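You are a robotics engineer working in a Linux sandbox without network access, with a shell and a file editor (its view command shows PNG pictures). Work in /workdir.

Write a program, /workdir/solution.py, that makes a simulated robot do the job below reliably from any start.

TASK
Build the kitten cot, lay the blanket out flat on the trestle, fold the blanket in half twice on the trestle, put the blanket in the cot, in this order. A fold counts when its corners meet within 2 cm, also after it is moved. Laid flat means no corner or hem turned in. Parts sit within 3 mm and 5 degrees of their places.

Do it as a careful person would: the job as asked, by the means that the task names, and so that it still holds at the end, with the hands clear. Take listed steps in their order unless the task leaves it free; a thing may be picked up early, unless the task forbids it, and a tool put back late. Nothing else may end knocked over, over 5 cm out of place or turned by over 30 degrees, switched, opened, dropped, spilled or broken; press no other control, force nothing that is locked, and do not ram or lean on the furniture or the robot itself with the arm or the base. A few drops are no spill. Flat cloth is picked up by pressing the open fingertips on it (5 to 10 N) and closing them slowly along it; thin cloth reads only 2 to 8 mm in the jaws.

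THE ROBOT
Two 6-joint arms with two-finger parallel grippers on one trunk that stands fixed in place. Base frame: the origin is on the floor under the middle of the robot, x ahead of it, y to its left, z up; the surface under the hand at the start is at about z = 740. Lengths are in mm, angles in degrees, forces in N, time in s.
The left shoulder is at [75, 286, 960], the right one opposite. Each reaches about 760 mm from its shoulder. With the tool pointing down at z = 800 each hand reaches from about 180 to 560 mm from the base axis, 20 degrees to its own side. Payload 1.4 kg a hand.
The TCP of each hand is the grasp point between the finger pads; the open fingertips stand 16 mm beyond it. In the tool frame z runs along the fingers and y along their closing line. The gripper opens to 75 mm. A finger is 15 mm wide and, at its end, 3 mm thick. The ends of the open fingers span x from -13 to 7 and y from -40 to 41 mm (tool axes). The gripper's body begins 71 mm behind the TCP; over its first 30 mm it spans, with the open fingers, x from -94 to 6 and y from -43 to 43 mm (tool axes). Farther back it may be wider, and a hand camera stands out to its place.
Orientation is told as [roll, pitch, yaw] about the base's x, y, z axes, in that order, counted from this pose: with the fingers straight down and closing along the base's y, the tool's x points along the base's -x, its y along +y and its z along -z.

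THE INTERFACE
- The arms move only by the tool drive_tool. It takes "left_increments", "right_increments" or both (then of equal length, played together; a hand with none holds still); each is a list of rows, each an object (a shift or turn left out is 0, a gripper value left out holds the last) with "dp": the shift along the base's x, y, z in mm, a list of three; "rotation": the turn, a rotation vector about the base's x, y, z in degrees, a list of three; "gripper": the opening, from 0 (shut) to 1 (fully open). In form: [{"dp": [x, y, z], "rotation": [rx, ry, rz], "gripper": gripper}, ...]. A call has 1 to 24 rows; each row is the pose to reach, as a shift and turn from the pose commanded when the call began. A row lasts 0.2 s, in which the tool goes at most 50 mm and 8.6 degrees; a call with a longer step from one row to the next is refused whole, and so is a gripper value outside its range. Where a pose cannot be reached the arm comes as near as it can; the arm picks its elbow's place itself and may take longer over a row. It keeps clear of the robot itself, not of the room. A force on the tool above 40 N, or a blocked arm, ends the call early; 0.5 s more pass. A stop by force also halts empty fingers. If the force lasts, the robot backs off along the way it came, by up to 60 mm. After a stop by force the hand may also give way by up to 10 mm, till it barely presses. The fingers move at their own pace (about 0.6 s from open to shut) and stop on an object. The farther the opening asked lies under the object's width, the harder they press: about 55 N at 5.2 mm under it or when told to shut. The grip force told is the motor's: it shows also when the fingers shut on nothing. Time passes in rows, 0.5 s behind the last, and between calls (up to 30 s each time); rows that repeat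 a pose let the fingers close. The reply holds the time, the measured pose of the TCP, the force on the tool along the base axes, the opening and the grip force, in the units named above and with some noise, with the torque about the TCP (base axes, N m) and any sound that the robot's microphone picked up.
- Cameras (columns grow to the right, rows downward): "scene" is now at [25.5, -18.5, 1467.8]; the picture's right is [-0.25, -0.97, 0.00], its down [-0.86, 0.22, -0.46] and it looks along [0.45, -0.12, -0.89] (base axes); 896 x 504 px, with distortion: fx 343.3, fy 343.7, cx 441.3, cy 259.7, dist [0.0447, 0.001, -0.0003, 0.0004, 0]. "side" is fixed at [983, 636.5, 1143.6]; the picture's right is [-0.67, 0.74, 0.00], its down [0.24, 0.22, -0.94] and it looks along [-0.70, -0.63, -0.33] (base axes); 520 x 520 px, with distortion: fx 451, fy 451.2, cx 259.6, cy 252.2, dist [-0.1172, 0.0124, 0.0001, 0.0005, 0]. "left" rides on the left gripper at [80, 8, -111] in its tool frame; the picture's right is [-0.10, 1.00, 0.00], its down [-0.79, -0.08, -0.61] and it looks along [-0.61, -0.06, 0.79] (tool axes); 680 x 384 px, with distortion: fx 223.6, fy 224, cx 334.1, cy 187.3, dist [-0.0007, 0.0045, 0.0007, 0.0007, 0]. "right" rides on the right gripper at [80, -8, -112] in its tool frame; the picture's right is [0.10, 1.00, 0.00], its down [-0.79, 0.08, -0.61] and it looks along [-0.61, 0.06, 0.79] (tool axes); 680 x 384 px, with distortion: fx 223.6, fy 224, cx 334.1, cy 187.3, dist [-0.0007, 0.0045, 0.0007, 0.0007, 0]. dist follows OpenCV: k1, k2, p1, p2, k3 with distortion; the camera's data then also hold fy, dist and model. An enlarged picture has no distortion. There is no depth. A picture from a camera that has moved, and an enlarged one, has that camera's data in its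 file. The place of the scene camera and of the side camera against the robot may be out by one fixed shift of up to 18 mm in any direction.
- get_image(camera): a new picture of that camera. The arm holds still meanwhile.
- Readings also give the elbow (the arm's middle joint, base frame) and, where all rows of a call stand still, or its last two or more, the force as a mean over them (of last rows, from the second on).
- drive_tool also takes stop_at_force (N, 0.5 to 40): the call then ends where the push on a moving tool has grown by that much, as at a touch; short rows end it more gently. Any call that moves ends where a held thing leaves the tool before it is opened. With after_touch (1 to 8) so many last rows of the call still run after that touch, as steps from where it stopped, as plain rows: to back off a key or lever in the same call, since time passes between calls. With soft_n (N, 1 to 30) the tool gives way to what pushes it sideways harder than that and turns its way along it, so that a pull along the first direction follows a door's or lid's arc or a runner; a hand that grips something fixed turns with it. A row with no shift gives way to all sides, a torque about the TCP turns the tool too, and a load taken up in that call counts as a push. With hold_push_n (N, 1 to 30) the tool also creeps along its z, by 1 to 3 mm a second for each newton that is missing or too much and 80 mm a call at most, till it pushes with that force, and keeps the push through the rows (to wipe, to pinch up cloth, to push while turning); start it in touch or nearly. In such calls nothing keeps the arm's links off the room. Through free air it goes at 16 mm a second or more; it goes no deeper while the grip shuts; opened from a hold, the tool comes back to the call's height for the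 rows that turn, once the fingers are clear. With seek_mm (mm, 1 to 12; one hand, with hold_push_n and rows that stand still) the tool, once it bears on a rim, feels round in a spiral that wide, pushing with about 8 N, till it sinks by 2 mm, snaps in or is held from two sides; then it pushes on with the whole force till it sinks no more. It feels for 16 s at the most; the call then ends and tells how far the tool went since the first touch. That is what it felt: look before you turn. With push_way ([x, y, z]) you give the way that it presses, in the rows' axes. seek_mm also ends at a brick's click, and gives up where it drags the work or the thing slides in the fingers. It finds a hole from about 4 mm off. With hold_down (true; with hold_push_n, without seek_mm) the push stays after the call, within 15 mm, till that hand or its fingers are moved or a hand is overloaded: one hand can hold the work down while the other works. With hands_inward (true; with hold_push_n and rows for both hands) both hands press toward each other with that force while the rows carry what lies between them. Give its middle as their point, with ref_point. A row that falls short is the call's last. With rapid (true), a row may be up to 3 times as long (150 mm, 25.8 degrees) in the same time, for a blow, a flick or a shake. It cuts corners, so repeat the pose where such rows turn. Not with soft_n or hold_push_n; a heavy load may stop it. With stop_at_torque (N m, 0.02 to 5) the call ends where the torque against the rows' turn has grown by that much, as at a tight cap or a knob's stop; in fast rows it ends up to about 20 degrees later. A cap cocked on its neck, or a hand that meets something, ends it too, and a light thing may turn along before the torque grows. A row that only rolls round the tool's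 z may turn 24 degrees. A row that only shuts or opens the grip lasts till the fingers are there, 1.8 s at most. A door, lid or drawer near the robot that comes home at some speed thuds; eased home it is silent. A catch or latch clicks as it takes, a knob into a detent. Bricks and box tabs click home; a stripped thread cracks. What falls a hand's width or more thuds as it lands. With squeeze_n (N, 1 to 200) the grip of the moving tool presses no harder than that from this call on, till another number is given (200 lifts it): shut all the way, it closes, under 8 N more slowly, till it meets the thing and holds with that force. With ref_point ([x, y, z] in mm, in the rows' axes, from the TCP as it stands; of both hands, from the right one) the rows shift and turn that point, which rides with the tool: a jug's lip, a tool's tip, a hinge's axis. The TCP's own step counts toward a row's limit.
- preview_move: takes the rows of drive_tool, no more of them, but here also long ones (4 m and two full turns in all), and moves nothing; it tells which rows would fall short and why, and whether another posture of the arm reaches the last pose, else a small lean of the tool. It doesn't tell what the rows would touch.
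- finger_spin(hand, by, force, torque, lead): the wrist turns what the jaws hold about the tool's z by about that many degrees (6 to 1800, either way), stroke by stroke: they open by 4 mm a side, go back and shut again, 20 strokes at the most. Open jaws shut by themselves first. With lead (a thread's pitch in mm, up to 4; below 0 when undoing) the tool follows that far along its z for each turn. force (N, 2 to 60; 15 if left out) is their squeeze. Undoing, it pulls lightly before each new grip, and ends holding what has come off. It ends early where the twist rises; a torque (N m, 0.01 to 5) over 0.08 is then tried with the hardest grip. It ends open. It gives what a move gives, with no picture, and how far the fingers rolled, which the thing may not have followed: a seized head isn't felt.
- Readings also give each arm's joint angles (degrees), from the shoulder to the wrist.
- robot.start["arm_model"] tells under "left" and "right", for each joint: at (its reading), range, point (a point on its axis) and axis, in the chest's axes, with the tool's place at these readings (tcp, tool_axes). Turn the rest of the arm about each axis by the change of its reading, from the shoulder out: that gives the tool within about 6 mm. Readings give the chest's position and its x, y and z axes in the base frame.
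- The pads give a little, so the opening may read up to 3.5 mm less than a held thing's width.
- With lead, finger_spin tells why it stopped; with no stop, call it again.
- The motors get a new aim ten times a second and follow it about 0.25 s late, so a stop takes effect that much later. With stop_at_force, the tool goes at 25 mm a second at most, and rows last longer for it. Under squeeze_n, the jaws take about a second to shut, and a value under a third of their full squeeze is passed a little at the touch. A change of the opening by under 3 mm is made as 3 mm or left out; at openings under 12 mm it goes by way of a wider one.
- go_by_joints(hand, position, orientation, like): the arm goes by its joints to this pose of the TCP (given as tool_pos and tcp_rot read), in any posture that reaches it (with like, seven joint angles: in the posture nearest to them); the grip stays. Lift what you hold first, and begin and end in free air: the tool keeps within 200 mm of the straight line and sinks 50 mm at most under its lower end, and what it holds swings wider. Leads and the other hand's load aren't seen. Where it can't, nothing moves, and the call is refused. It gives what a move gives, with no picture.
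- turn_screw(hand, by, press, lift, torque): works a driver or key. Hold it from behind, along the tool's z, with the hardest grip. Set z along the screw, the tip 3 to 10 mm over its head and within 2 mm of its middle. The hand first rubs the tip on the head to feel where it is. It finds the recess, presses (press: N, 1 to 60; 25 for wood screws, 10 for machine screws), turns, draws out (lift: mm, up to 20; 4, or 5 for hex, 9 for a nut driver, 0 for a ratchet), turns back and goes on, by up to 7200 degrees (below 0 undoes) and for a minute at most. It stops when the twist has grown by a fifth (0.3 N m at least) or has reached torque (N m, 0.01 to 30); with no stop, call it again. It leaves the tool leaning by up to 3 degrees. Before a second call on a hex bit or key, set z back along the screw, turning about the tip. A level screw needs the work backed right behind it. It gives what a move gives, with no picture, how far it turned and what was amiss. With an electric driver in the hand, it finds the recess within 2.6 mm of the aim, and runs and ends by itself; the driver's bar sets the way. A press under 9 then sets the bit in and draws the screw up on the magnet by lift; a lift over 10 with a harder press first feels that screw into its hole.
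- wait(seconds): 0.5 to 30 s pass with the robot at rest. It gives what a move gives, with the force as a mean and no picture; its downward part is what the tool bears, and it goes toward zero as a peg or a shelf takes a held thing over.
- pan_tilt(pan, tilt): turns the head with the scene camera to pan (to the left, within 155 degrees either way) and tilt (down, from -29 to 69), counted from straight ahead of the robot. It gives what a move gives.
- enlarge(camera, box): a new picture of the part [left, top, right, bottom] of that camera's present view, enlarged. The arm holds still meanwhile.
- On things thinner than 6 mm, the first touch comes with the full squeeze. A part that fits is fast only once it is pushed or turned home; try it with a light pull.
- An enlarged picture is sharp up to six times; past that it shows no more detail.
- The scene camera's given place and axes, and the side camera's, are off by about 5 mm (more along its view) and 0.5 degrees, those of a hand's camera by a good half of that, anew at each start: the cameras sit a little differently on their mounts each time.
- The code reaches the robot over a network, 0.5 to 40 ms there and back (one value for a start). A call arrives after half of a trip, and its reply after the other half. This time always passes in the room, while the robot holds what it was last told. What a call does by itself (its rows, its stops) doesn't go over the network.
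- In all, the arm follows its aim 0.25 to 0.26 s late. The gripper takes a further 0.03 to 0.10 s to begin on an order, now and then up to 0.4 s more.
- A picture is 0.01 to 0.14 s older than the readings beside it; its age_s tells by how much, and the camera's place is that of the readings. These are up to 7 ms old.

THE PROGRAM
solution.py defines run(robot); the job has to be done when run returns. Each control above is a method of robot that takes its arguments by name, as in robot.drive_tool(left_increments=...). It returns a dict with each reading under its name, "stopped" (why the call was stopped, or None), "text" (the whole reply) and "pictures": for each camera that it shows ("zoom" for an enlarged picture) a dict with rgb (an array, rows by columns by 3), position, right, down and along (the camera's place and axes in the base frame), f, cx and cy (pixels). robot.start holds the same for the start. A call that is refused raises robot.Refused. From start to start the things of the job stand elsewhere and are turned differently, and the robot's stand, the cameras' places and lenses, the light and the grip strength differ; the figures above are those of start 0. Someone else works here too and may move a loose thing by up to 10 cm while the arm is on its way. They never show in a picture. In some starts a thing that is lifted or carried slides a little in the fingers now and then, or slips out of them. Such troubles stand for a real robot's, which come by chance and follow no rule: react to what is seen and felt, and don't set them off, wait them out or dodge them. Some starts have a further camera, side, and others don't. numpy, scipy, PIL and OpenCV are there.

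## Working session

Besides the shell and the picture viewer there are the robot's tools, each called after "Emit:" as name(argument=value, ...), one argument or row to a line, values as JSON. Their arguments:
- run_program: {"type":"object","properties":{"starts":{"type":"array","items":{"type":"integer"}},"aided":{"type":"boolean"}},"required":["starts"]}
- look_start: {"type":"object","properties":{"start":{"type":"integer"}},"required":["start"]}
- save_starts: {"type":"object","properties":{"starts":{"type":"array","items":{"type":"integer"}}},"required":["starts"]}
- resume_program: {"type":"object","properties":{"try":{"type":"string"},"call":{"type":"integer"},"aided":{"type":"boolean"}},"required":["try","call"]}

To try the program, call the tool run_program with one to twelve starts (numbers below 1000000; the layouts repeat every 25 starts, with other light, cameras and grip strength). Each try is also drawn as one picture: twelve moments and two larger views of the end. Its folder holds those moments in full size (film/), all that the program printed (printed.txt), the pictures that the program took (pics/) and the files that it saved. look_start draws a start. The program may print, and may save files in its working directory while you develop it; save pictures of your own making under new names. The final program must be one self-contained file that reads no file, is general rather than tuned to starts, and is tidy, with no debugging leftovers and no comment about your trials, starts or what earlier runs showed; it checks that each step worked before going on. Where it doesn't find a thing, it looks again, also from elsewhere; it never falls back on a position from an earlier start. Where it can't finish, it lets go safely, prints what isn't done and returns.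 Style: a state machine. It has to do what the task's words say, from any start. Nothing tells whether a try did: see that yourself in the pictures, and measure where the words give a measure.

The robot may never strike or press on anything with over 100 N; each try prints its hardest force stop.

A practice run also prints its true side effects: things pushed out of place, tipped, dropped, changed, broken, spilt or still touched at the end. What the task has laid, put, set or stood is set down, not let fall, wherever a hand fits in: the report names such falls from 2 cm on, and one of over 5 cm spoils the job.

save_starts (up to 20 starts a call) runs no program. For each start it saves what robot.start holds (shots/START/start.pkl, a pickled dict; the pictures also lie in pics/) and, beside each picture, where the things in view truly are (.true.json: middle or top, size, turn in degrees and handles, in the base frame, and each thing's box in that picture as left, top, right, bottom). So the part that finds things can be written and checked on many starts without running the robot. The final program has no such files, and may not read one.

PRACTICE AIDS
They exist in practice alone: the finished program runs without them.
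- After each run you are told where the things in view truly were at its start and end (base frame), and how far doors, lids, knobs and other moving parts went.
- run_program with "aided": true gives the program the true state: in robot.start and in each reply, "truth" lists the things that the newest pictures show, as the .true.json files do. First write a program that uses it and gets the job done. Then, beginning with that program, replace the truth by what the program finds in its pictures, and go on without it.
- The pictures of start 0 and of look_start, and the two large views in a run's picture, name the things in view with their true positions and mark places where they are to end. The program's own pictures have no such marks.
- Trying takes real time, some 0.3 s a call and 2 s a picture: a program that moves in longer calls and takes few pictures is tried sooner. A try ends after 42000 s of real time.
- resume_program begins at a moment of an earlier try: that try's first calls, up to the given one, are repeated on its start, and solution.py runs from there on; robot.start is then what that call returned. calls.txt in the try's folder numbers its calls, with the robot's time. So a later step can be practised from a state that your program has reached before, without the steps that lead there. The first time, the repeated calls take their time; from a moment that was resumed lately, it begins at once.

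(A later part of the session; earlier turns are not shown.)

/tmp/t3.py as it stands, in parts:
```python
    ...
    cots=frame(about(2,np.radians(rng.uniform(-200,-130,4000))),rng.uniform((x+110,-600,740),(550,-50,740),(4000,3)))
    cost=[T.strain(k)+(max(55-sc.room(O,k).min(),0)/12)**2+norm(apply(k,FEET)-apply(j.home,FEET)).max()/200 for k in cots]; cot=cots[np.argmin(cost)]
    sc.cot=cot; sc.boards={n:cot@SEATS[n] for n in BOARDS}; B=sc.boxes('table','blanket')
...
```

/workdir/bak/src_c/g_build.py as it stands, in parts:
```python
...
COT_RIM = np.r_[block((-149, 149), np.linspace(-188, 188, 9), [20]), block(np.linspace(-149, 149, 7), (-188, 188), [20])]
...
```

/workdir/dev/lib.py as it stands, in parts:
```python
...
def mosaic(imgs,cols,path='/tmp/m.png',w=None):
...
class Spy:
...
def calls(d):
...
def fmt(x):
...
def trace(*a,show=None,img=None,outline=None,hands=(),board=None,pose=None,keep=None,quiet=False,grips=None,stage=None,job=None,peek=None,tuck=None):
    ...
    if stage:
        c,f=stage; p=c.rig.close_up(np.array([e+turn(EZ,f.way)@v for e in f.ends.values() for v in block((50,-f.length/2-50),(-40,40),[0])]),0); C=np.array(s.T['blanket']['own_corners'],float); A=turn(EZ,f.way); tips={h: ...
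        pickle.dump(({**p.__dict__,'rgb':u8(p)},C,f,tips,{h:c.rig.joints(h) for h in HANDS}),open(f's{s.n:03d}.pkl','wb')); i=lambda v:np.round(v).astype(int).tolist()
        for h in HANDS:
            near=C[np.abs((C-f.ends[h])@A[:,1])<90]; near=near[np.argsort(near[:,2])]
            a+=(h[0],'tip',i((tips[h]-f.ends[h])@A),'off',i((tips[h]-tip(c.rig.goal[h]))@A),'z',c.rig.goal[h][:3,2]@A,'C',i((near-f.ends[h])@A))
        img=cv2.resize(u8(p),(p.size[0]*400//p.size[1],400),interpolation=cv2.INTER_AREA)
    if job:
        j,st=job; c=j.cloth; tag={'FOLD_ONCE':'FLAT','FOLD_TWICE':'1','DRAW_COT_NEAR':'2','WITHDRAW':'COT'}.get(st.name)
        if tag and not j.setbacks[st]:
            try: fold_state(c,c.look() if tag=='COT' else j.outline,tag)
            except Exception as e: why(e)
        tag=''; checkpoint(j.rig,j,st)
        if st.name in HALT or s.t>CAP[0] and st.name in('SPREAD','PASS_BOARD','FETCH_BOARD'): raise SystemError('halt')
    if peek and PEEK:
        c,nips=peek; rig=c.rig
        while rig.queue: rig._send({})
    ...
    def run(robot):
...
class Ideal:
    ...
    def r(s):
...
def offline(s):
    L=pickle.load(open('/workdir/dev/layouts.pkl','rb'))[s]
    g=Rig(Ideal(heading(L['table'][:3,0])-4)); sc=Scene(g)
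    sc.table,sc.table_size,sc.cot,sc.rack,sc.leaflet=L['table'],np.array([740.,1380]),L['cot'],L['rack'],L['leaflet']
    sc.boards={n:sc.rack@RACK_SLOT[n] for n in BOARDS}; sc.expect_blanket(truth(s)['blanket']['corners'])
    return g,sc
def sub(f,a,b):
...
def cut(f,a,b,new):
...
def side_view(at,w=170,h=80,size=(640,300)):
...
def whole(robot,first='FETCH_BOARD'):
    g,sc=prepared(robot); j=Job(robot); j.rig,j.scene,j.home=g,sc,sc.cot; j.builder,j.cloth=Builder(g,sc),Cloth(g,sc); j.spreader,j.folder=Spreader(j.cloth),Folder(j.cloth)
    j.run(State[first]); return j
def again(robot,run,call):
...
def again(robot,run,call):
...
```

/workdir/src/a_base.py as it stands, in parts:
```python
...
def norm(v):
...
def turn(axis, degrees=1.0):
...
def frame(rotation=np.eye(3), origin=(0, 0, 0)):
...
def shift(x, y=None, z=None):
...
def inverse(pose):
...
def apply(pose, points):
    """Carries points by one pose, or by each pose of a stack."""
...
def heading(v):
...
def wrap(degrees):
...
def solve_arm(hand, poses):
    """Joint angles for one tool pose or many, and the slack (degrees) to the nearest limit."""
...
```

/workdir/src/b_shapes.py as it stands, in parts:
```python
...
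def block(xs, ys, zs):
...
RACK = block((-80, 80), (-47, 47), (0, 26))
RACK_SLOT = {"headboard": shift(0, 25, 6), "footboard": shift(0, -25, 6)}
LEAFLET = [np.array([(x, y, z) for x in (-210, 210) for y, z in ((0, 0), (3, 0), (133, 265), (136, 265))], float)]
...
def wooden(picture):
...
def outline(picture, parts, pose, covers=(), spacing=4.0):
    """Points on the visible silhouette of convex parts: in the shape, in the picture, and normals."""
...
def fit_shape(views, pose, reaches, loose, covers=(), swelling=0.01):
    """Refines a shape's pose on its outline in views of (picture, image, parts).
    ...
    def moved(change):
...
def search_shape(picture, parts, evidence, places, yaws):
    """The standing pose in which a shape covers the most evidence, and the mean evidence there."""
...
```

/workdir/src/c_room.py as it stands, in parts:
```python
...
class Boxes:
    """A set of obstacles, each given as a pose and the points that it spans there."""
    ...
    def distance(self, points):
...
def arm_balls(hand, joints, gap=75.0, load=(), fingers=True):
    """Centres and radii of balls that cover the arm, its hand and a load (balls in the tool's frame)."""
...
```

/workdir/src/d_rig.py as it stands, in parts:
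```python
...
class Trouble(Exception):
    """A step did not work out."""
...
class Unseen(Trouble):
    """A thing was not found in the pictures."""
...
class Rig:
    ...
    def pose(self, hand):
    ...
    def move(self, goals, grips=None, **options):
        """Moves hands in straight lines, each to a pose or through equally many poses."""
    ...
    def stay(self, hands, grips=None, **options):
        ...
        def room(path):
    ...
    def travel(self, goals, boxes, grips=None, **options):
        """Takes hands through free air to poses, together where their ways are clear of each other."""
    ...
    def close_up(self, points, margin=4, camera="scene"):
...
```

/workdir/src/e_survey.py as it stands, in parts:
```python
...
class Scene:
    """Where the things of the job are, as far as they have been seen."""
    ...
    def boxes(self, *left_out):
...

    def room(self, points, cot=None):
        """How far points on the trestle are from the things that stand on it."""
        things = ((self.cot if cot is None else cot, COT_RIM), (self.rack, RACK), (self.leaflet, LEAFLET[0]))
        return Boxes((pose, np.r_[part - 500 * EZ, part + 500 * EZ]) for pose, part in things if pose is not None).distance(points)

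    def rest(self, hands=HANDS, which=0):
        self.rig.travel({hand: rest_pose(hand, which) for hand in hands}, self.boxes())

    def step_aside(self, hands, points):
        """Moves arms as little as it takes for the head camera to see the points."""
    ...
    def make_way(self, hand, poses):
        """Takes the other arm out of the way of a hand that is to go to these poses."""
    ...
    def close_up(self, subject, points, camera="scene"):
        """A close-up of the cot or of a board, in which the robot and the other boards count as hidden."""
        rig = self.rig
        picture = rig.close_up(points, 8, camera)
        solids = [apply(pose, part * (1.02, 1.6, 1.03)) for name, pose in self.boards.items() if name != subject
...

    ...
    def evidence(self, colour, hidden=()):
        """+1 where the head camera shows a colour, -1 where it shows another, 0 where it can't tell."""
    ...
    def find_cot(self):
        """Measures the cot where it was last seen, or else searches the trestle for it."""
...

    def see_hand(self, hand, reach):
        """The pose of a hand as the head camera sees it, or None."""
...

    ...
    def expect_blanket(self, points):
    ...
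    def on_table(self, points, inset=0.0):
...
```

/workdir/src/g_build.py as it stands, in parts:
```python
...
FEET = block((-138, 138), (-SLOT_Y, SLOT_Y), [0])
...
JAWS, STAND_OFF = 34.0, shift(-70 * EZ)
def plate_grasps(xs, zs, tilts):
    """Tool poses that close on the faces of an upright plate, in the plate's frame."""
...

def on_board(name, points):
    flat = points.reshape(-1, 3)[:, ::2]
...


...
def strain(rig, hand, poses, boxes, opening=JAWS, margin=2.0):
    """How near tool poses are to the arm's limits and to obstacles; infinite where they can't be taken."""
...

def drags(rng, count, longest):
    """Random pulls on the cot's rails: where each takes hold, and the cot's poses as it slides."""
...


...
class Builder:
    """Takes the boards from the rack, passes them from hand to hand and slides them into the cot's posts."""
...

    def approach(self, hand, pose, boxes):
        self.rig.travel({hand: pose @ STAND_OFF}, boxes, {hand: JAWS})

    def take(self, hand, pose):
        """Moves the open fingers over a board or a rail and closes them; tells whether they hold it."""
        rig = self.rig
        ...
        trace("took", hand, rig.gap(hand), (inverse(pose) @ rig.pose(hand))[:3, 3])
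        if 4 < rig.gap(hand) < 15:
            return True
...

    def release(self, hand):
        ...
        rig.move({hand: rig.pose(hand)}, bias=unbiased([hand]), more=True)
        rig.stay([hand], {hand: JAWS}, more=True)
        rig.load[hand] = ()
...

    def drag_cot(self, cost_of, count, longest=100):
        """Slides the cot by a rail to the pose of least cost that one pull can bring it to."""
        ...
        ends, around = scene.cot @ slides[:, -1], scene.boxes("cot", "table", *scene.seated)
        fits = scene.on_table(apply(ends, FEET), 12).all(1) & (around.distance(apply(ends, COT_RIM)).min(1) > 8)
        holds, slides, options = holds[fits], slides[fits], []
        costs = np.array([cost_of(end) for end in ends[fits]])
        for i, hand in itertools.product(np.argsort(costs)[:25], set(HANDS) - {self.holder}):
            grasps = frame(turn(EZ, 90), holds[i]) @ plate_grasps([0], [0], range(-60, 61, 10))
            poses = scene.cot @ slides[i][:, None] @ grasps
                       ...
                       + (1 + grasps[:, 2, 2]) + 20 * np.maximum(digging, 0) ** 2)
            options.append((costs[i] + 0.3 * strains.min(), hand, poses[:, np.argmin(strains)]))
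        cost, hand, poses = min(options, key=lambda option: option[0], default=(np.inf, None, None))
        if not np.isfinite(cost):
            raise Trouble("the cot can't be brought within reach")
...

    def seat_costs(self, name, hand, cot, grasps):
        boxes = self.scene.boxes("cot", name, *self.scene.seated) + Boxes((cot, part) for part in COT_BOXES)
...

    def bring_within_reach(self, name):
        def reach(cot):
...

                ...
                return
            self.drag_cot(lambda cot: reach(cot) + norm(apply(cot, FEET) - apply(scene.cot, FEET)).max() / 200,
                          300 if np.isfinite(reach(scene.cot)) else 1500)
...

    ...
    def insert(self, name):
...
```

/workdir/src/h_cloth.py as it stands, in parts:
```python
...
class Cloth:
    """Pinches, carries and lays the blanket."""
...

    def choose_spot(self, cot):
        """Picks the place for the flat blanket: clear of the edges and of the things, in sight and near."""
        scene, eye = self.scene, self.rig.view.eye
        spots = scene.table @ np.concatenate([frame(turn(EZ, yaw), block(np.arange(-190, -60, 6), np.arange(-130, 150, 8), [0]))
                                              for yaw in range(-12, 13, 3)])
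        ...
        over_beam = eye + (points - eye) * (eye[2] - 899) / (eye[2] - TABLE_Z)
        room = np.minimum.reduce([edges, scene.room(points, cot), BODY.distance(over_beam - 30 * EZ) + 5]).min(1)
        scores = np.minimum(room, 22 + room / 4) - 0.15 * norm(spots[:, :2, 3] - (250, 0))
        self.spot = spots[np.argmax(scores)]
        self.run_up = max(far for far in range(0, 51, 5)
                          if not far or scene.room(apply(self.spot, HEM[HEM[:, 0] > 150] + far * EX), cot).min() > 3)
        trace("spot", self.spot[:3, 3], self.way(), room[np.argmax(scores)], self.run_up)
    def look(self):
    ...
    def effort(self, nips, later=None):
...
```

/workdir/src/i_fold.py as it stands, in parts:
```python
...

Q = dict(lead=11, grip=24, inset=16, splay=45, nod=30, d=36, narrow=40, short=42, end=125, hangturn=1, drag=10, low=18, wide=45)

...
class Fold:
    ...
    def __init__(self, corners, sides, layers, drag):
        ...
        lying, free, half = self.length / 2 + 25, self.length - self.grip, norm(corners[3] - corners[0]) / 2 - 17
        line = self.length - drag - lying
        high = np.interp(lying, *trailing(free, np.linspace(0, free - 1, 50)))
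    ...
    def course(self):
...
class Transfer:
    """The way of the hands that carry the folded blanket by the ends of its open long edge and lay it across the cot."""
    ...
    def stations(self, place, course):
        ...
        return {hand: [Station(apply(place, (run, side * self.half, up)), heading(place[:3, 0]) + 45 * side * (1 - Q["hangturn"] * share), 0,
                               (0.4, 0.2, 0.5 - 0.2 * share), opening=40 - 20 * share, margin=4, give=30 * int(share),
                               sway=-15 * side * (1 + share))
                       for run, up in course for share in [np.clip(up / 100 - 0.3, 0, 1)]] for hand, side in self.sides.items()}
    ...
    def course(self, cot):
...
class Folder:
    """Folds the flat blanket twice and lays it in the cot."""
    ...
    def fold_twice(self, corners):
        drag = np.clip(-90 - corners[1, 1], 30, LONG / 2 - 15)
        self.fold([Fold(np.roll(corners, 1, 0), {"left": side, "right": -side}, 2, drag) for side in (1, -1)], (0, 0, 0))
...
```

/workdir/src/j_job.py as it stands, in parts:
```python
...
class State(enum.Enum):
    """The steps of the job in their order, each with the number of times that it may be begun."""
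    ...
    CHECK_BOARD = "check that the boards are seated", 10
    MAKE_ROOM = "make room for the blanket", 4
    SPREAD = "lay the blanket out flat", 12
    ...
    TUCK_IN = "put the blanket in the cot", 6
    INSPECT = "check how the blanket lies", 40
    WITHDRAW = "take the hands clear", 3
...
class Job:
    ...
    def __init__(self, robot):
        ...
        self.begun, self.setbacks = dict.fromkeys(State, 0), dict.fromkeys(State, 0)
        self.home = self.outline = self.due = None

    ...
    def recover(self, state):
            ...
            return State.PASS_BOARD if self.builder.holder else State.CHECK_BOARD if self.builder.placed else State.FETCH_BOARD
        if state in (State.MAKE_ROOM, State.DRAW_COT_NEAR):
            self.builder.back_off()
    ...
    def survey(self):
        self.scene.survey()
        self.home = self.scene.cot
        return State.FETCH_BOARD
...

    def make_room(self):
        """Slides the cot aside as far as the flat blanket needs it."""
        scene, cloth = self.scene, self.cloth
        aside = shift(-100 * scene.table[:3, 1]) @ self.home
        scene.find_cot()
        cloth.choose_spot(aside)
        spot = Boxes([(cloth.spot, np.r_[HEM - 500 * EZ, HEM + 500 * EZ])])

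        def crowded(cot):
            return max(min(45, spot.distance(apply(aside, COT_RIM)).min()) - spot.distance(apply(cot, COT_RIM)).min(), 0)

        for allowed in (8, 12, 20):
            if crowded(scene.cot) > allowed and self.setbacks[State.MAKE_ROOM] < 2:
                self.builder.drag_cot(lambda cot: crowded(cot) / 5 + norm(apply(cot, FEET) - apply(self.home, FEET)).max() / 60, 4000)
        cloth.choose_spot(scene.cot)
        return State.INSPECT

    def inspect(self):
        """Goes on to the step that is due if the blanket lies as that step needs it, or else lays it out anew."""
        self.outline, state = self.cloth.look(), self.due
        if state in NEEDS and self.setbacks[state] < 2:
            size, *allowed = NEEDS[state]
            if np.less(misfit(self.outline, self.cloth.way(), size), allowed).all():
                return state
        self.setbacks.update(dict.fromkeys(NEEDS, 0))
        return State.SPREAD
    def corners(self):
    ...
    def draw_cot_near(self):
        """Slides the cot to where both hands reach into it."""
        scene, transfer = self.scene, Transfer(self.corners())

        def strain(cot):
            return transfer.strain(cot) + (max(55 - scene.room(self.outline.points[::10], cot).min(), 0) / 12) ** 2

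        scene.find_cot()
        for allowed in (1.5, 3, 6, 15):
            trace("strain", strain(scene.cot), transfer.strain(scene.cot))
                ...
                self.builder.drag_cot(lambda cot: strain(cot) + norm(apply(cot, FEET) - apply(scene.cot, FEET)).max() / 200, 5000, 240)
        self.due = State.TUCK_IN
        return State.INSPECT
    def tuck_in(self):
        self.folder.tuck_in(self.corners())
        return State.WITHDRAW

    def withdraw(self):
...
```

View /tmp/m.png

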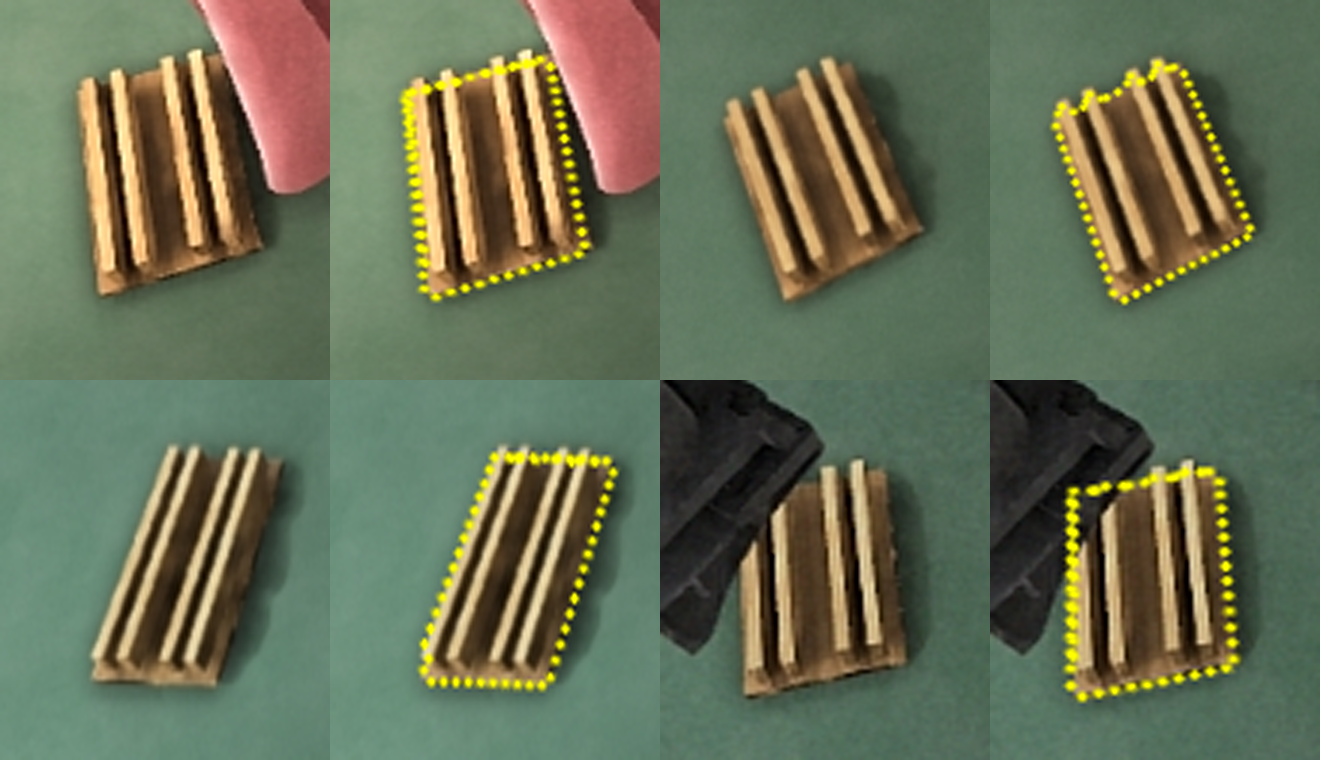

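```bash
cd /workdir; cat > /tmp/e.py <<'E'
import sys; sys.path.insert(0,'/workdir/dev')
from lib import *
sub('b','RACK_SLOT = ','EMPTY_RACK = [block((-80, 80), (-47, 47), (0, 6))] + [block((-75, 75), (y - 4, y + 4), (6, 26)) for y in (-35, -15, 15, 35)]\nRACK_SLOT = ')
cut('e','    def room(self','    def rest(','''    def room(self, points, **moved):
        """How far points on the trestle are from the things that stand on it, some of which may be thought of as moved."""
        things = ((moved.get(name, getattr(self, name)), part) for name, part in (("cot", COT_RIM), ("rack", RACK), ("leaflet", LEAFLET[0])))
        return Boxes((pose, np.r_[part - 500 * EZ, part + 500 * EZ]) for pose, part in things if pose is not None).distance(points)

''')
sub('e','''    def see_hand(''','''    def find_empty_rack(self):
        """Measures the empty rack where it was last seen, or else searches around that place."""
        self.step_aside(HANDS, apply(self.rack, RACK))
        for guess in (self.rack, None):
            if guess is None:
                places = self.places(14, 40)
                guess, _ = search_shape(self.rig.look(), EMPTY_RACK, self.evidence("wood", [apply(self.cot, np.concatenate(COT))]),
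                                        places[norm(places - self.rack[:3, 3]) < 260], heading(self.rack[:3, 0]) + np.arange(-80, 81, 10))
            picture = self.close_up("rack", apply(guess, RACK * (1.4, 1.6, 1)))
            guess, support = fit_shape([(picture, wooden(picture), EMPTY_RACK)], guess, (24, 8), STANDING)
            trace("empty rack", guess[:3, 3], heading(guess[:3, 0]), support)
            if support > 0.45:
                self.rack = guess
                return
        raise Unseen("the rack is not in sight")

    def see_hand(''')
sub('e','"""A close-up of the cot or of a board, in','"""A close-up of the cot, the rack or a board, in')
sub('g','''    def approach(self, hand, pose, boxes):
        self.rig.travel({hand: pose @ STAND_OFF}, boxes, {hand: JAWS})

    def take(self, hand, pose):
        """Moves the open fingers over a board or a rail and''','''    def approach(self, hand, pose, opening=JAWS):
        self.rig.travel({hand: pose @ STAND_OFF}, self.scene.boxes(), {hand: opening})

    def take(self, hand, pose, thickness=9.5):
        """Moves the open fingers over a board, a rail or ribs and''')
s=open('/workdir/src/g_build.py').read(); s=re.sub(r'(self\.approach\(.*), scene\.boxes\(\)\)',r'\1)',s); open('/workdir/src/g_build.py','w').write(s)
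sub('g','if 4 < rig.gap(hand) < 15:','if abs(rig.gap(hand) - thickness) < 5.5:')
sub('g','rig.stay([hand], {hand: JAWS}, more=True)','rig.stay([hand], {hand: max(JAWS, rig.gap(hand) + 18)}, more=True)')
sub('g','''        fits = scene.on_table(apply(ends, FEET), 12).all(1) & (around.distance(apply(ends, COT_RIM)).min(1) > 8)
''','''        rim = np.concatenate([COT_RIM] + [apply(SEATS[name], part[::2]) for name in scene.seated for part in BOARDS[name]])
        fits = (scene.on_table(apply(scene.cot @ slides[:, 1:], FEET), 12).all((1, 2))
                & (around.distance(apply(scene.cot @ slides[:, 1:], rim)).min((1, 2)) > min(around.distance(apply(scene.cot, rim)).min(), 8)))
''')
sub('g','''    def seat_costs(''','''    def slide_rack(self, goals):
        """Slides the empty rack, by a pair of its ribs, to the first of some poses that is within reach."""
        rig, scene = self.rig, self.scene
        for goal, hand in itertools.product(goals, HANDS):
            poses = np.array([scene.rack, goal])[:, None] @ RIB_GRASPS
            strains = strain(rig, hand, np.r_[poses, poses @ STAND_OFF], scene.boxes("rack", "blanket", *BOARDS), 50).max(0) + RIB_GRASPS[:, 2, 2]
            if strains.min() < 2:
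                trace("slide rack", hand, goal[:3, 3], heading(goal[:3, 0]))
                scene.make_way(hand, poses[:, np.argmin(strains)])
                self.approach(hand, poses[0, np.argmin(strains)], RIBS + 20)
                if self.take(hand, poses[0, np.argmin(strains)], RIBS):
                    rig.move({hand: poses[1, np.argmin(strains)]}, pace=0.4)
                    scene.rack = goal
                    self.release(hand)
                return scene.find_empty_rack()
        raise Trouble("the rack is out of reach")

    def seat_costs(''')
sub('g','''def on_board(''','''RIBS, RIB_GRASPS = 28.0, RACK_SLOT["footboard"] @ plate_grasps([0], [6], range(-50, 51, 10)) @ shift(-TIP)


def on_board(''')
sub('h','''    def choose_spot(self, cot):''','''    def choose_spot(self, **moved):''')
sub('h','scene.room(points, cot), BODY','scene.room(points, **moved), BODY'); sub('h','+ far * EX), cot).min()','+ far * EX), **moved).min()')
sub('h','np.arange(-130, 150, 8), [0]))','np.arange(-130, 260, 10), [0]))'); sub('h','- (250, 0))','- (250, -20))')
sub('i','line = self.length - drag - lying','line = self.length - drag - lying - 42')
sub('i','np.clip(-90 - corners[1, 1]','np.clip(-50 - corners[1, 1]')
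sub('i','hangturn=1','hangturn=0')
sub('i''',''' give=30 * int(share),
                               sway=-15 * side * (1 + share))''',''' give=30 * int(share))''')
cut('j','    def make_room(self)','    def inspect(','''    def make_room(self):
        """Slides the rack and the cot aside as far as the flat blanket needs it."""
        scene, cloth = self.scene, self.cloth
        aside = shift(-100 * scene.table[:3, 1]) @ self.homes["cot"]
        scene.find_cot()
        cloth.choose_spot(cot=aside, rack=None)
        spot = Boxes([(cloth.spot, np.r_[HEM - 500 * EZ, HEM + 500 * EZ])])

        def crowded(cot):
            return max(min(45, spot.distance(apply(aside, COT_RIM)).min()) - spot.distance(apply(cot, COT_RIM)).min(), 0)

        if spot.distance(apply(scene.rack, RACK)).min() < 70 and self.setbacks[State.MAKE_ROOM] < 2:
            scene.find_empty_rack()
            places = np.concatenate([frame(turn(EZ, yaw) @ scene.rack[:3, :3], scene.places(15, 40)) for yaw in range(-30, 31, 15)])
            points = apply(places, RACK)
            costs = (np.maximum(120 - spot.distance(points).min(1), 0) + astray(places, scene.rack, RACK) / 4
                     + 1e3 * ~(scene.on_table(points, 10) & (scene.room(points, rack=None) > 40) & (points[..., 0] > 230)).all(1))
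            self.builder.slide_rack(places[np.argsort(costs)[:200]])
        for allowed in (8, 12, 20):
            if crowded(scene.cot) > allowed and self.setbacks[State.MAKE_ROOM] < 3:
                self.builder.drag_cot(lambda cot: crowded(cot) / 5 + astray(cot, self.homes["cot"]) / 60, 4000, 160)
        cloth.choose_spot()
        return State.INSPECT

''')
sub('j','self.home = self.scene.cot','self.homes = {"cot": self.scene.cot, "rack": self.scene.rack}'); sub('j','self.home = self.outline','self.homes = self.outline')
sub('j','scene.room(self.outline.points[::10], cot)','scene.room(self.outline.points[::10], cot=cot, rack=None, leaflet=None)')
sub('j','norm(apply(cot, FEET) - apply(scene.cot, FEET)).max()','astray(cot, scene.cot)')
sub('g','norm(apply(cot, FEET) - apply(scene.cot, FEET)).max()','astray(cot, scene.cot)')
sub('g','''def drags(''','''def astray(poses, place, marks=FEET):
    """How far any of a thing's marks is from where it would be in a place."""
    return norm(apply(poses, marks) - apply(place, marks)).max(-1)


def drags(''')
sub('j','"make room for the blanket", 4','"make room for the blanket", 5')
sub('j','''    INSPECT = "check''','''    TIDY_UP = "slide the cot and the rack back", 4
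    INSPECT = "check''')
sub('j','''        return State.WITHDRAW
''','''        return State.TIDY_UP

    def tidy_up(self):
        scene, homes = self.scene, self.homes
        scene.heap = None
        scene.find_cot()
        for allowed in (20, 20, 25, 30, 35, 40):
            if astray(scene.cot, homes["cot"]) > allowed:
                self.builder.drag_cot(lambda cot: astray(cot, homes["cot"]) / 15, 20000, min(astray(scene.cot, homes["cot"]), 260))
        for allowed in (20, 30):
            if astray(scene.rack, homes["rack"], RACK) > allowed:
                scene.find_empty_rack()
                self.builder.slide_rack([homes["rack"]])
        return State.WITHDRAW
''')
sub('j','(State.MAKE_ROOM, State.DRAW_COT_NEAR):','(State.MAKE_ROOM, State.DRAW_COT_NEAR, State.TIDY_UP):')
s=open('/workdir/dev/lib.py').read()
s=s.replace("j.rig,j.scene,j.home=g,sc,sc.cot;","j.rig,j.scene,j.homes=g,sc,dict(cot=sc.cot,rack=sc.rack);").replace("    j.run(State[first]); return j","    if first=='MAKE_ROOM': no_build()\n    j.run(State[first]); return j").replace("'WITHDRAW':'COT'","'TIDY_UP':'COT','WITHDRAW':'COT'")
s+='''
def no_build():
    global RIBS,RIB_GRASPS
    RIBS,RIB_GRASPS=12.,RACK_SLOT['footboard']@shift(0,0,50)@frame(turn(EX,12))@plate_grasps([0],[0],range(-50,51,10))@shift(-TIP)
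    def f(sc): sc.boards={n:sc.rack@RACK_SLOT[n] for n in BOARDS}
    Scene.find_empty_rack=f
'''
open('/workdir/dev/lib.py','w').write(s)
E
python3 /tmp/e.py; cat > /tmp/t4.py <<'E'
import sys; sys.path.insert(0,'/workdir/dev')
from lib import *
import lib
out=[]
lib.trace=lambda *a,**k: out.append(a) if a[0] in('drag','slide rack','strain','spot') else None
Builder.take=lambda s,h,p,t=0:(s.rig.move({h:p}),True)[1]
for s in map(int,sys.argv[1:]):
    g,sc=offline(s); j=Job(g.robot); j.rig,j.scene,j.homes=g,sc,dict(cot=sc.cot,rack=sc.rack); j.builder,j.cloth=Builder(g,sc),Cloth(g,sc); j.folder=Folder(j.cloth); c=j.cloth; sc.seated=list(BOARDS); out.clear()
    def fc():
        if out and out[-1][0]=='drag':
            if fc.n: sc.cot=frame(turn(EZ,out[-1][-1]),out[-1][-2]); out.append(('x',))
            fc.n=1-fc.n
        sc.boards={n:sc.cot@SEATS[n] for n in BOARDS}
    fc.n=0; sc.find_cot=fc; sc.find_empty_rack=lambda:None; t=time.time()
    try:
        j.make_room(); x=max(255,sc.table[0,3]-370+35); y=min(-50,c.spot[1,3]-15)
        R=apply(shift(x,y,740),[(0,0,0),(200,0,0),(200,260,0),(0,260,0)]); j.corners=lambda:R; j.outline=type('O',(),{'points':np.concatenate([np.linspace(R[i-1],R[i],100) for i in range(4)])}); sc.expect_blanket(R)
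        j.draw_cot_near(); T=Transfer(R); out.append(('EFFORT',c.effort(T.nips,T.course(sc.cot)))); j.tidy_up()
    except Trouble as e: out.append(('TROUBLE',e))
    print(s,int(time.time()-t),int(g.robot.t),' '.join({'drag':lambda a:f'{a[1][0]}({a[-2][0]:.0f},{a[-2][1]:.0f},{wrap(a[-1]+90):.0f})','slide rack':lambda a:f'rack({a[2][0]:.0f},{a[2][1]:.0f})','spot':lambda a:f'spot({a[1][0]:.0f},{a[1][1]:.0f},{a[2]:.0f};{a[3]:.0f})','strain':lambda a:f's{a[1]:.1f}','x':lambda a:''}.get(a[0],lambda a:a[0]+fmt(a[1]))(a) for a in out))
E
python3 /tmp/t4.py 0 2 13 19 21
```

```text
0 8 57 spot(418,-20,0;19) rack(365,430) r(376,-477,-1)  spot(418,-20,0;19) s69.7 r(405,-308,-27)  s13.1 r(407,-313,-28)  s12.9 r(404,-316,-28)  s12.6 EFFORT20.22 r(390,-426,-3)  rack(361,267)
2 8 56 spot(500,-50,0;55) rack(420,405) spot(500,-50,0;55) s139.0 r(482,-305,-17)  s21.5 r(477,-298,-16)  s21.5 r(478,-308,-16)  s21.6 r(480,-301,-17)  EFFORT21.89 r(484,-529,2)  rack(424,256)
13 7 35 spot(432,-20,0;30) r(435,-477,-0)  spot(432,-20,0;30) s77.7 r(471,-319,-35)  s15.8 r(450,-323,-38)  s13.8 r(549,-261,-56)  s11.4 EFFORT22.61 TROUBLEthe cot can't be brought within reach
19 8 64 spot(420,-30,0;19) rack(400,375) spot(420,-30,0;19) s215.9 r(453,-444,-32)  s43.3 r(462,-299,-71)  s5.6 s5.6 EFFORT21.15 r(519,-532,-3)  r(434,-672,0)  rack(392,171)
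21 10 78 spot(468,-10,0;58) rack(460,430) spot(468,-10,0;58) s150.6 r(464,-336,-33)  s17.4 r(551,-254,-55)  s12.2 r(388,-299,-87)  s2.7 EFFORT18.48 r(521,-513,-35)  r(424,-582,-0)  rack(460,125)
```

```bash
cd /workdir; cat > /tmp/e.py <<'E'
import sys; sys.path.insert(0,'/workdir/dev')
from lib import *
cut('g','    def drag_cot(self','        for i, hand in itertools.product(np.argsort','''    def free_for_cot(self, poses, margin):
        """Which poses have the cot on the trestle and clear of the other things."""
        scene = self.scene
        around = scene.boxes("cot", "table", *scene.seated)
        rim = np.concatenate([COT_RIM] + [apply(SEATS[name], part[::2]) for name in scene.seated for part in BOARDS[name]])
        return (scene.on_table(apply(poses, FEET), margin + 4).all(-1)
                & (around.distance(apply(poses, rim)).min(-1) > min(around.distance(apply(scene.cot, rim)).min(), margin)))

    def steer_cot(self, goal, tolerance):
        """Slides the cot to a pose in as many pulls as it takes; a pull turns it by about a degree in 5 mm at most."""
        def way_left(cot):
            far, turned = norm(cot[:2, 3] - goal[:2, 3]), 5 * abs(wrap(heading(cot[:3, 0]) - heading(goal[:3, 0])))
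            return max(far, turned) + 0.3 * min(far, turned)

        for pulls in range(7):
            trace("astray", astray(self.scene.cot, goal))
            if astray(self.scene.cot, goal) < tolerance + 3 * pulls:
                return
            self.drag_cot(lambda cot: way_left(cot) / 20, 8000, min(1.3 * way_left(self.scene.cot), 260))
        raise Trouble("the cot does not go where it is to be")

    def drag_cot(self, cost_of, count, longest=100):
        """Slides the cot by a rail to the pose of least cost that one pull can bring it to."""
        rig, scene = self.rig, self.scene
        holds, slides = drags(self.rng, count, longest)
        fits = self.free_for_cot(scene.cot @ slides[:, 1:], 8).all(1)
        holds, slides, options = holds[fits], slides[fits], []
        costs = np.array([cost_of(end) for end in scene.cot @ slides[:, -1]])
''')
cut('j','        scene, transfer = self.scene, Transfer','        self.due = State.TUCK_IN','''        scene, transfer = self.scene, Transfer(self.corners())
        scene.find_cot()
        places = np.concatenate([frame(turn(EZ, yaw) @ self.homes["cot"][:3, :3], scene.places(10, 150)) for yaw in range(-120, -59, 10)])
        places = places[np.abs(norm(places[:, :3, 3] - self.outline.points.mean(0)) - 380) < 70]
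        places = places[self.builder.free_for_cot(places, 30)]
        self.builder.steer_cot(min(places, key=lambda cot: transfer.strain(cot) + astray(cot, scene.cot) / 100), 22)
''')
E
python3 /tmp/e.py; sed -i "s/'strain','spot')/'astray','spot')/; s/'strain':lambda a:f's{a\[1\]:.1f}'/'astray':lambda a:f'a{a[1]:.0f}'/" /tmp/t4.py; python3 /tmp/t4.py 0 2 13 19 21 5 9 24
```

```text
0 3 18 spot(418,-20,0;19) rack(365,430) r(376,-477,-1)  spot(418,-20,0;19) a469 TROUBLEthe cot can't be brought within reach
2 10 63 spot(500,-50,0;55) rack(420,405) spot(500,-50,0;55) a514 r(560,-294,-57)  a185 r(465,-277,-81)  a18 EFFORT24.52 r(579,-490,-18)  r(489,-524,-0)  rack(424,256)
13 10 54 spot(432,-20,0;30) r(435,-477,-0)  spot(432,-20,0;30) a480 r(507,-249,-60)  a171 r(398,-284,-80)  a14 EFFORT19.37 r(544,-397,-31)  r(434,-370,-5) 
19 9 67 spot(420,-30,0;19) rack(400,375) spot(420,-30,0;19) a674 r(520,-445,-46)  a304 r(400,-284,-82)  a16 EFFORT20.44 r(546,-487,-26)  r(436,-655,1)  rack(392,171)
21 10 66 spot(468,-10,0;58) rack(460,430) spot(468,-10,0;58) a574 r(510,-344,-57)  a203 r(414,-284,-81)  a9 EFFORT19.01 r(522,-506,-22)  r(439,-564,0)  rack(460,125)
5 11 69 spot(444,-20,0;39) rack(445,435) r(435,-477,-0)  spot(444,-20,0;39) a480 r(507,-249,-60)  a171 r(398,-284,-80)  a14 EFFORT19.37 r(544,-397,-31)  r(434,-370,-5)  rack(448,310)
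9 9 63 spot(408,-20,0;11) rack(370,430) spot(408,-20,0;11) a574 r(510,-344,-57)  a203 r(414,-284,-81)  a9 EFFORT19.01 r(522,-506,-22)  r(439,-564,0)  rack(366,221)
24 10 64 spot(370,-20,0;-18) rack(365,420) spot(370,-20,0;-18) a513 r(460,-294,-57)  a165 r(369,-279,-80)  a16 EFFORT20.35 r(481,-502,-24)  r(379,-521,1)  rack(368,227)
```

```bash
cd /workdir; cat > /tmp/e.py <<'E'
import sys; sys.path.insert(0,'/workdir/dev')
from lib import *
sub('g','''np.argsort(costs)[:25], set(HANDS) - {self.holder}):
''','''np.argsort(costs)[:600], set(HANDS) - {self.holder}):
            if costs[i] >= best[0]:
                break
''')
sub('g','holds, slides, options = holds[fits], slides[fits], []','holds, slides, best = holds[fits], slides[fits], (np.inf, None, None)')
sub('g','''            options.append((costs[i] + 0.3 * strains.min(), hand, poses[:, np.argmin(strains)]))
        cost, hand, poses = min(options, key=lambda option: option[0], default=(np.inf, None, None))
''','''            if costs[i] + 0.3 * strains.min() < best[0]:
                best = costs[i] + 0.3 * strains.min(), hand, poses[:, np.argmin(strains)]
        cost, hand, poses = best
''')
E
python3 /tmp/e.py; python3 /tmp/t4.py 0 10 23; sed -i 's/sc.room(O,k)/sc.room(O,cot=k)/' /tmp/t3.py; cat >> /tmp/t3.py <<'E'
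            for h in HANDS: print([round(float(s.options(g,h,B,fl[h])[1].min(initial=99)),1) for s in S[h]]); print(solve_arm(h,paths[h])[0].astype(int).T)
E
python3 /tmp/t3.py "L=[(255,-50,0)]"
```

```text
0 13 84 spot(418,-20,0;19) rack(365,430) r(376,-477,-1)  spot(418,-20,0;19) a469 r(440,-294,-40)  a212 r(392,-385,-61)  a161 r(377,-286,-80)  a5 EFFORT20.99 r(425,-447,-40)  r(359,-337,-3)  r(381,-420,-0)  rack(361,267)
10 14 50 spot(418,-90,0;17) r(385,-527,-0)  spot(418,-90,0;17) a507 r(484,-383,-43)  a310 r(349,-328,-79)  a55 r(377,-338,-87)  a31 r(357,-332,-89)  a7 EFFORT21.91 TROUBLEthe cot can't be brought within reach
23 16 87 spot(376,-10,0;-14) rack(440,445) spot(376,-10,0;-14) a610 r(478,-449,-39)  a367 r(356,-317,-82)  a76 r(371,-267,-91)  a7 EFFORT19.26 r(430,-505,-40)  r(384,-584,-22)  r(359,-526,-5)  r(380,-575,0)  rack(434,256)
255 -50 0 [   4.     1.8  366.8 -288.1  -90.7    2.    18.9]
   21.577271758962713 {'right': 1, 'left': 0}
   [ 64  60  55  56  58  63  69  68  70  83 101  67  55  62  68  68  68  66  64  61  61  54  52  52  52  61  72]
left [[0, 0, -12], [0, 5, 0], [0, 10, 0], [0, 24, 0], [0, 24, 0], [0, 0, -12], [0, 12, -36], [-15, 12, -24], [-15, 12, -24], [-15, 0, -24], [-30, -12, -24], [-45, -36, -12], [-45, -36, -12], [-45, -24, -24]]
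right [[0, 36, -12], [0, 30, 0], [0, 20, 0], [0, 12, 0], [0, 0, 0], [15, 0, -24], [-15, 24, 0], [0, 12, 12], [0, 12, 12], [0, 12, 0], [0, 24, 0], [0, 36, 0], [0, 36, 0], [0, 36, 0]]
[0.2, 0.0, 0.0, 0.0, 0.0, 0.0, 0.3, 0.1, 0.1, 0.2, 0.2, 0.7, 2.2, 2.0]
[[ -8 -10  -8  -6  -7 -14 -53 -59 -57 -57 -55 -60 -58 -51]
 [ 27  47  50  40  28   0  33  37  40  45  53  60  63  64]
 [103  91  86  83  97  97  65  67  68  64  58  54  52  52]
 [ 38  44  48  70  69  71  44  51  47  46  41  35  33  29]
 [ -7  -4  -8 -18 -18  -6  -7 -12 -13  -1   3  24  24   4]
 [ 54  54  52  49  50  60  96  88  86  87  71  56  55  54]]
[0.9, 0.9, 0.3, 0.0, 0.0, 0.0, 0.0, 0.0, 0.0, 0.0, 0.1, 0.1, 0.4, 0.4]
[[ 45  43  39  41  40  36 -10 -13 -12 -17 -10  -5  -5  -4]
 [ 36  53  53  39  30   9  -3  -9  -4   0   4  10  16  20]
 [ 92  78  77  76  85  91  98 117 119 121 129 136 135 129]
 [ 39  46  46  63  64  56  69  68  60  47  26   3  -1   0]
 [-36 -29 -19 -11   0   9 -18 -16 -16  -5 -13 -22 -22 -22]
 [-90 -88 -83 -85 -85 -68 -47 -30 -31 -27 -32 -34 -34 -34]]
```

```bash
cd /workdir; cat > /tmp/e.py <<'E'
import sys; sys.path.insert(0,'/workdir/dev')
from lib import *
sub('g','slides[:, 1:], 8).all(1)','slides[:, 1:], 8).all(1) & (BODY.distance(apply(scene.cot, holds)) > 75)')
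cut('j','        for allowed in (20, 20, 25','        for allowed in (20, 30)','        self.builder.steer_cot(homes["cot"], 25)\n')
E
python3 /tmp/e.py; python3 /tmp/t4.py 10; grep -h -B1 -A1 -E "^   #" runs/059_start{0,4,7}/log.txt | grep -v -i "sound" | cut -c1-330 | awk '!s[substr($0,20,60)]++' | head -30
```

```text
10 12 85 spot(418,-90,0;17) r(385,-527,-0)  spot(418,-90,0;17) a507 r(484,-383,-43)  a310 r(349,-328,-79)  a55 r(377,-338,-87)  a31 r(357,-332,-89)  a7 EFFORT21.91 a396 r(411,-174,-42)  a399 r(420,-396,-6)  a66 r(383,-418,1)  a5
[70 t=151.7 r=601] trade left [549.8  13.3 744. ] 0.72 5.09 
   # 71 drive_tool 153.0 ["left hand out of reach, approached as far as the arm can: row 3 (row 3: the arm would meet the robot's body; short by 5.0 mm and 0.0 degrees)", 'stops so far: 1', "stopped in row 3 (left hand): the arm was blocked (arm near the robot's body); the commanded pose is now the measured one"]
   # 72 go_by_joints 153.7 ['stops so far: 1']
[72 t=153.7 r=615] stand left True (np.float64(0.5099019513592773), np.float64(0.09999999999999673)) 
   # 73 go_by_joints 154.5 ['stops so far: 1']
[73 t=154.5 r=620] stand right True (np.float64(0.14142135623732158), np.float64(0.0)) 
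TROUBLE stopped in row 3 (left hand): the arm was blocked (arm near the robot's body); the commanded pose is now the measured one [('spread', 141), ('spread', 347), ('lay_out', 330), ('trade', 315), ('let_go', 200), ('move', 160), ('play', 119), ('_send', 145)]
   # 74 drive_tool 159.9 ['stops so far: 1']
   # 75 drive_tool 162.2 ['stops so far: 1']
   # 76 drive_tool 167.6 ['stops so far: 1']
   # 77 drive_tool 169.6 ['stops so far: 1']
   # 78 drive_tool 170.9 ['stops so far: 1']
   # 79 drive_tool 172.6 ['stops so far: 1']
checkpoint 79
[79 t=172.6 r=693] STATE INSPECT 
   # 80 drive_tool 174.7 ['stops so far: 1']
[81 t=174.7 r=695] blanket 0.49 TRUE [[544, 10, 743], [332, 138, 748], [492, -75, 743], [429, -212, 768]] 0.48 d010_blanket.jpg
[81 t=174.7 r=695] STATE SPREAD 
   # 82 drive_tool 180.3 ['stops so far: 1']
   # 83 drive_tool 182.1 ['stops so far: 1']
   # 84 drive_tool 183.6 ['stops so far: 1']
[84 t=183.6 r=704] pressed [(array([-1.2, -1. , -0.6]), array([ 0.1,  0.5, -0.9]))] 
   # 85 drive_tool 185.7 ['stops so far: 1']
   # 86 drive_tool 187.5 ['stops so far: 1']
[87 t=187.5 r=718] pinched [('r', 5.0, array([ 9, -3, 37]))] CORNER [[4, -2, 1]] d011_pinched.jpg
   # 88 drive_tool 193.0 ['stops so far: 1']
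   # 89 drive_tool 193.9 ['stops so far: 1']
   # 90 drive_tool 199.3 ['stops so far: 1']
   # 91 drive_tool 201.6 ['stops so far: 1']
[94 t=201.6 r=766] blanket 0.45 TRUE [[436, -358, 1103], [399, -221, 784], [403, -58, 743], [426, -153, 766]] 0.19 d012_blanket.jpg
```

```bash
cd /workdir; sed -i "s/|\[\\\\d.\]+ times)/|[\\\\d.]+ times|stops so far)/" dev/lib.py; cat > /tmp/b.py <<'E'
import sys; sys.path.insert(0,'/workdir/dev')
from lib import *
seen=set()
for d in sorted(glob.glob('runs/0[3-6]*_start*')):
    if not os.path.exists(d+'/calls.pkl'): continue
    for n,name,k,r,*_ in calls(d):
        L=[l for l in r['text'].split('\n') if 'out of reach' in l or 'blocked' in l]
        if not L: continue
        h='left' if 'left hand' in L[0] else 'right'; P=frame(Rotation.from_euler('xyz',r[h+'_tcp_rot'],True).as_matrix()@DOWN,r[h+'_tool_pos']); q=solve_arm(h,P)[0]; key=(d,tuple((P[:3,3]/25).round()))
        if key in seen: continue
        seen.add(key); b=arm_balls(h,q,r[h+'_finger_gap']); D=Boxes([(np.eye(4),BEAM)]).distance(b[0])-b[1]; i=D.argmin()
        m=re.findall(r'\(row \d+: (.*?)\)',L[0]); print(d[5:],n,h[0],P[:3,3].astype(int),q.astype(int),f'beam {D[i]:.0f} ball {i}',b[0][i].astype(int),m[0][:75] if m else L[0][:70],'STOP' if r['stopped'] else '')
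E
python3 /tmp/b.py | tail -n 32
```

```text
055_start4 291 r [ 209 -383  816] [ -7   4 145  46  -7  96] beam 9 ball 32 [ 182 -334  867] stopped in row 22 (right hand): the arm was blocked (arm near the robo STOP
055_start9 477 r [533 139 766] [ 46  73  45  19 -23 -33] beam 43 ball 0 [ 117 -239  978] the arm would meet the other arm; short by 11.0 mm and 2.0 degrees 
055_start9 499 r [ 469 -427 1177] [-23  25  31  88  28  66] beam 84 ball 0 [ 104 -319 1019] joint 4 at its end (1 is at the shoulder 
059_start0 71 l [230 165 765] [-50  39 115  55   1 -73] beam 9 ball 15 [193  86 834] the arm would meet the robot's body; short by 5.0 mm and 0.0 degrees STOP
059_start0 169 l [240 166 771] [-50  38 115  55   4 -72] beam 14 ball 15 [198  87 836] stopped in row 3 (left hand): the arm was blocked (arm near the robot' STOP
059_start4 60 r [ 209 -359  813] [  2   2 148  43  -7  87] beam 6 ball 32 [ 179 -307  860] stopped in row 22 (right hand): the arm was blocked (arm near the robo STOP
059_start4 67 r [ 210 -359  811] [  2   2 148  41  -7  86] beam 6 ball 32 [ 180 -307  858] stopped in row 16 (right hand): the arm was blocked (arm near the robo STOP
059_start4 74 r [ 214 -351  809] [ 14   5 151  35 -17  72] beam 6 ball 32 [ 180 -291  841] stopped in row 14 (right hand): the arm was blocked (arm near the robo STOP
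059_start4 81 r [ 209 -362  817] [  0   3 145  46  -5  91] beam 8 ball 32 [ 181 -313  868] stopped in row 19 (right hand): the arm was blocked (arm near the robo STOP
059_start4 102 r [ 208 -362  809] [ -1   2 148  41  -5  90] beam 6 ball 32 [ 179 -313  858] stopped in row 19 (right hand): the arm was blocked (arm near the robo STOP
059_start4 153 r [ 613 -171  804] [ 23  60  62  40 -22 103] beam 56 ball 0 [ 131 -269  992] the arm would meet the other arm; short by 7.0 mm and 4.0 degrees 
059_start7 204 r [ 267 -427  769] [-22   6 160 -14 -21 -35] beam 28 ball 18 [ 205 -303  819] the arm would meet the robot's body; short by 8.0 mm and 2.0 degrees 
059_start9 62 l [233 143 766] [-48  47 103  71  22 108] beam 24 ball 18 [190   7 805] the arm would meet the robot's body; short by 3.0 mm and 7.0 degrees 
```

```bash
cd /workdir; cat > dev/queue.txt <<'E'
j,st=again(robot,'059',101); g=j.rig; sc=j.scene; a=side_view(apply(sc.leaflet,(0,70,110)),300,200,(660,440)); f=lambda y,z: sc.leaflet@frame(turn(EX,50)@DOWN,(0,y,z))@shift(-TIP); f0=f; f=lambda y,z:max((f0(y,z)@frame(turn(EZ,k)) for k in (0,90,180,270)),key=lambda p:solve_arm('left',p)[1]-abs(solve_arm('left',p)[0][5])/5); g.travel({'left':f(-40,70)},sc.boxes('blanket'),{'left':0}); g.move({'left':f(-20,18)},bias=g.sag(['left'])); b=u8(g.close_up(apply(sc.leaflet,block((-230,230),(-60,130),(0,100))))); mosaic([a,b],2,w=660); g.move({'left':f(40,18)},pace=0.2,stop_at_force=15); log(apply(inverse(sc.leaflet),tip(g.pose('left')))); g.move({'left':f(-40,60)})
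E
```

```text
(no output)
```

Emit:
resume_program(
  try="059_start13",
  call=101,
  aided=true,
)

```text
start 13: the program ran to its end; ended at 193 s after 7 calls; force stops 0; side effects: kb blanket is still touched; picture: runs/071_start13/film.png
truly, at the start (base frame, mm): headboard middle [379.0, 435.0, 820.0], turned 20.0 degrees; footboard middle [396.0, 388.0, 781.0], turned 20.0 degrees; blanket middle [426.0, 14.0, 764.0], its own corners [[366.0, 67.0, 743.0], [500.0, 126.0, 754.0], [414.0, -8.0, 799.0], [269.0, -83.0, 743.0]], 23% lying open; trestle top [580.0, 50.0, 740.0], turned -90.0 degrees; cot top [435.0, -370.0, 768.0], turned -90.0 degrees; board rack middle [387.0, 411.0, 753.0], turned 20.0 degrees; kitten cot middle [435.0, -370.0, 782.0], turned -90.0 degrees
truly, at the end (base frame, mm): headboard middle [379.0, 435.0, 820.0], turned 20.0 degrees; footboard middle [396.0, 388.0, 781.0], turned 20.0 degrees; blanket middle [411.0, -19.0, 751.0], its own corners [[514.0, -129.0, 761.0], [515.0, -133.0, 755.0], [511.0, -138.0, 750.0], [515.0, -127.0, 743.0]], 26% lying open; trestle top [580.0, 50.0, 740.0], turned -90.0 degrees; cot top [434.0, -461.0, 768.0], turned -90.0 degrees; cot leaflet middle [755.0, 17.0, 873.0], turned -80.0 degrees; kitten cot middle [434.0, -461.0, 782.0], turned -90.0 degrees
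```

```bash
cd /workdir; tail -n +2 runs/071*/log.txt
```

```text
   # 106 drive_tool 191.0 ["stopped in row 11 (left hand): the force on the tool changed by as much as was asked; the commanded pose now lies on the row's line, as far along as the tool got"]
[107 t=191.8 r=26] stand left True (np.float64(1.5033296378373135), np.float64(0.14142134726243288)) 
[108 t=192.5 r=29] stand right True (np.float64(0.5385164807134989), np.float64(0.10000000000002006)) 
EXC Stopped("stopped in row 11 (left hand): the force on the tool changed by as much as was asked; the commanded pose now lies on the row's line, as far along as the tool got") [('run', 5), ('<module>', 1), ('move', 160), ('play', 119), ('_send', 145)]
```

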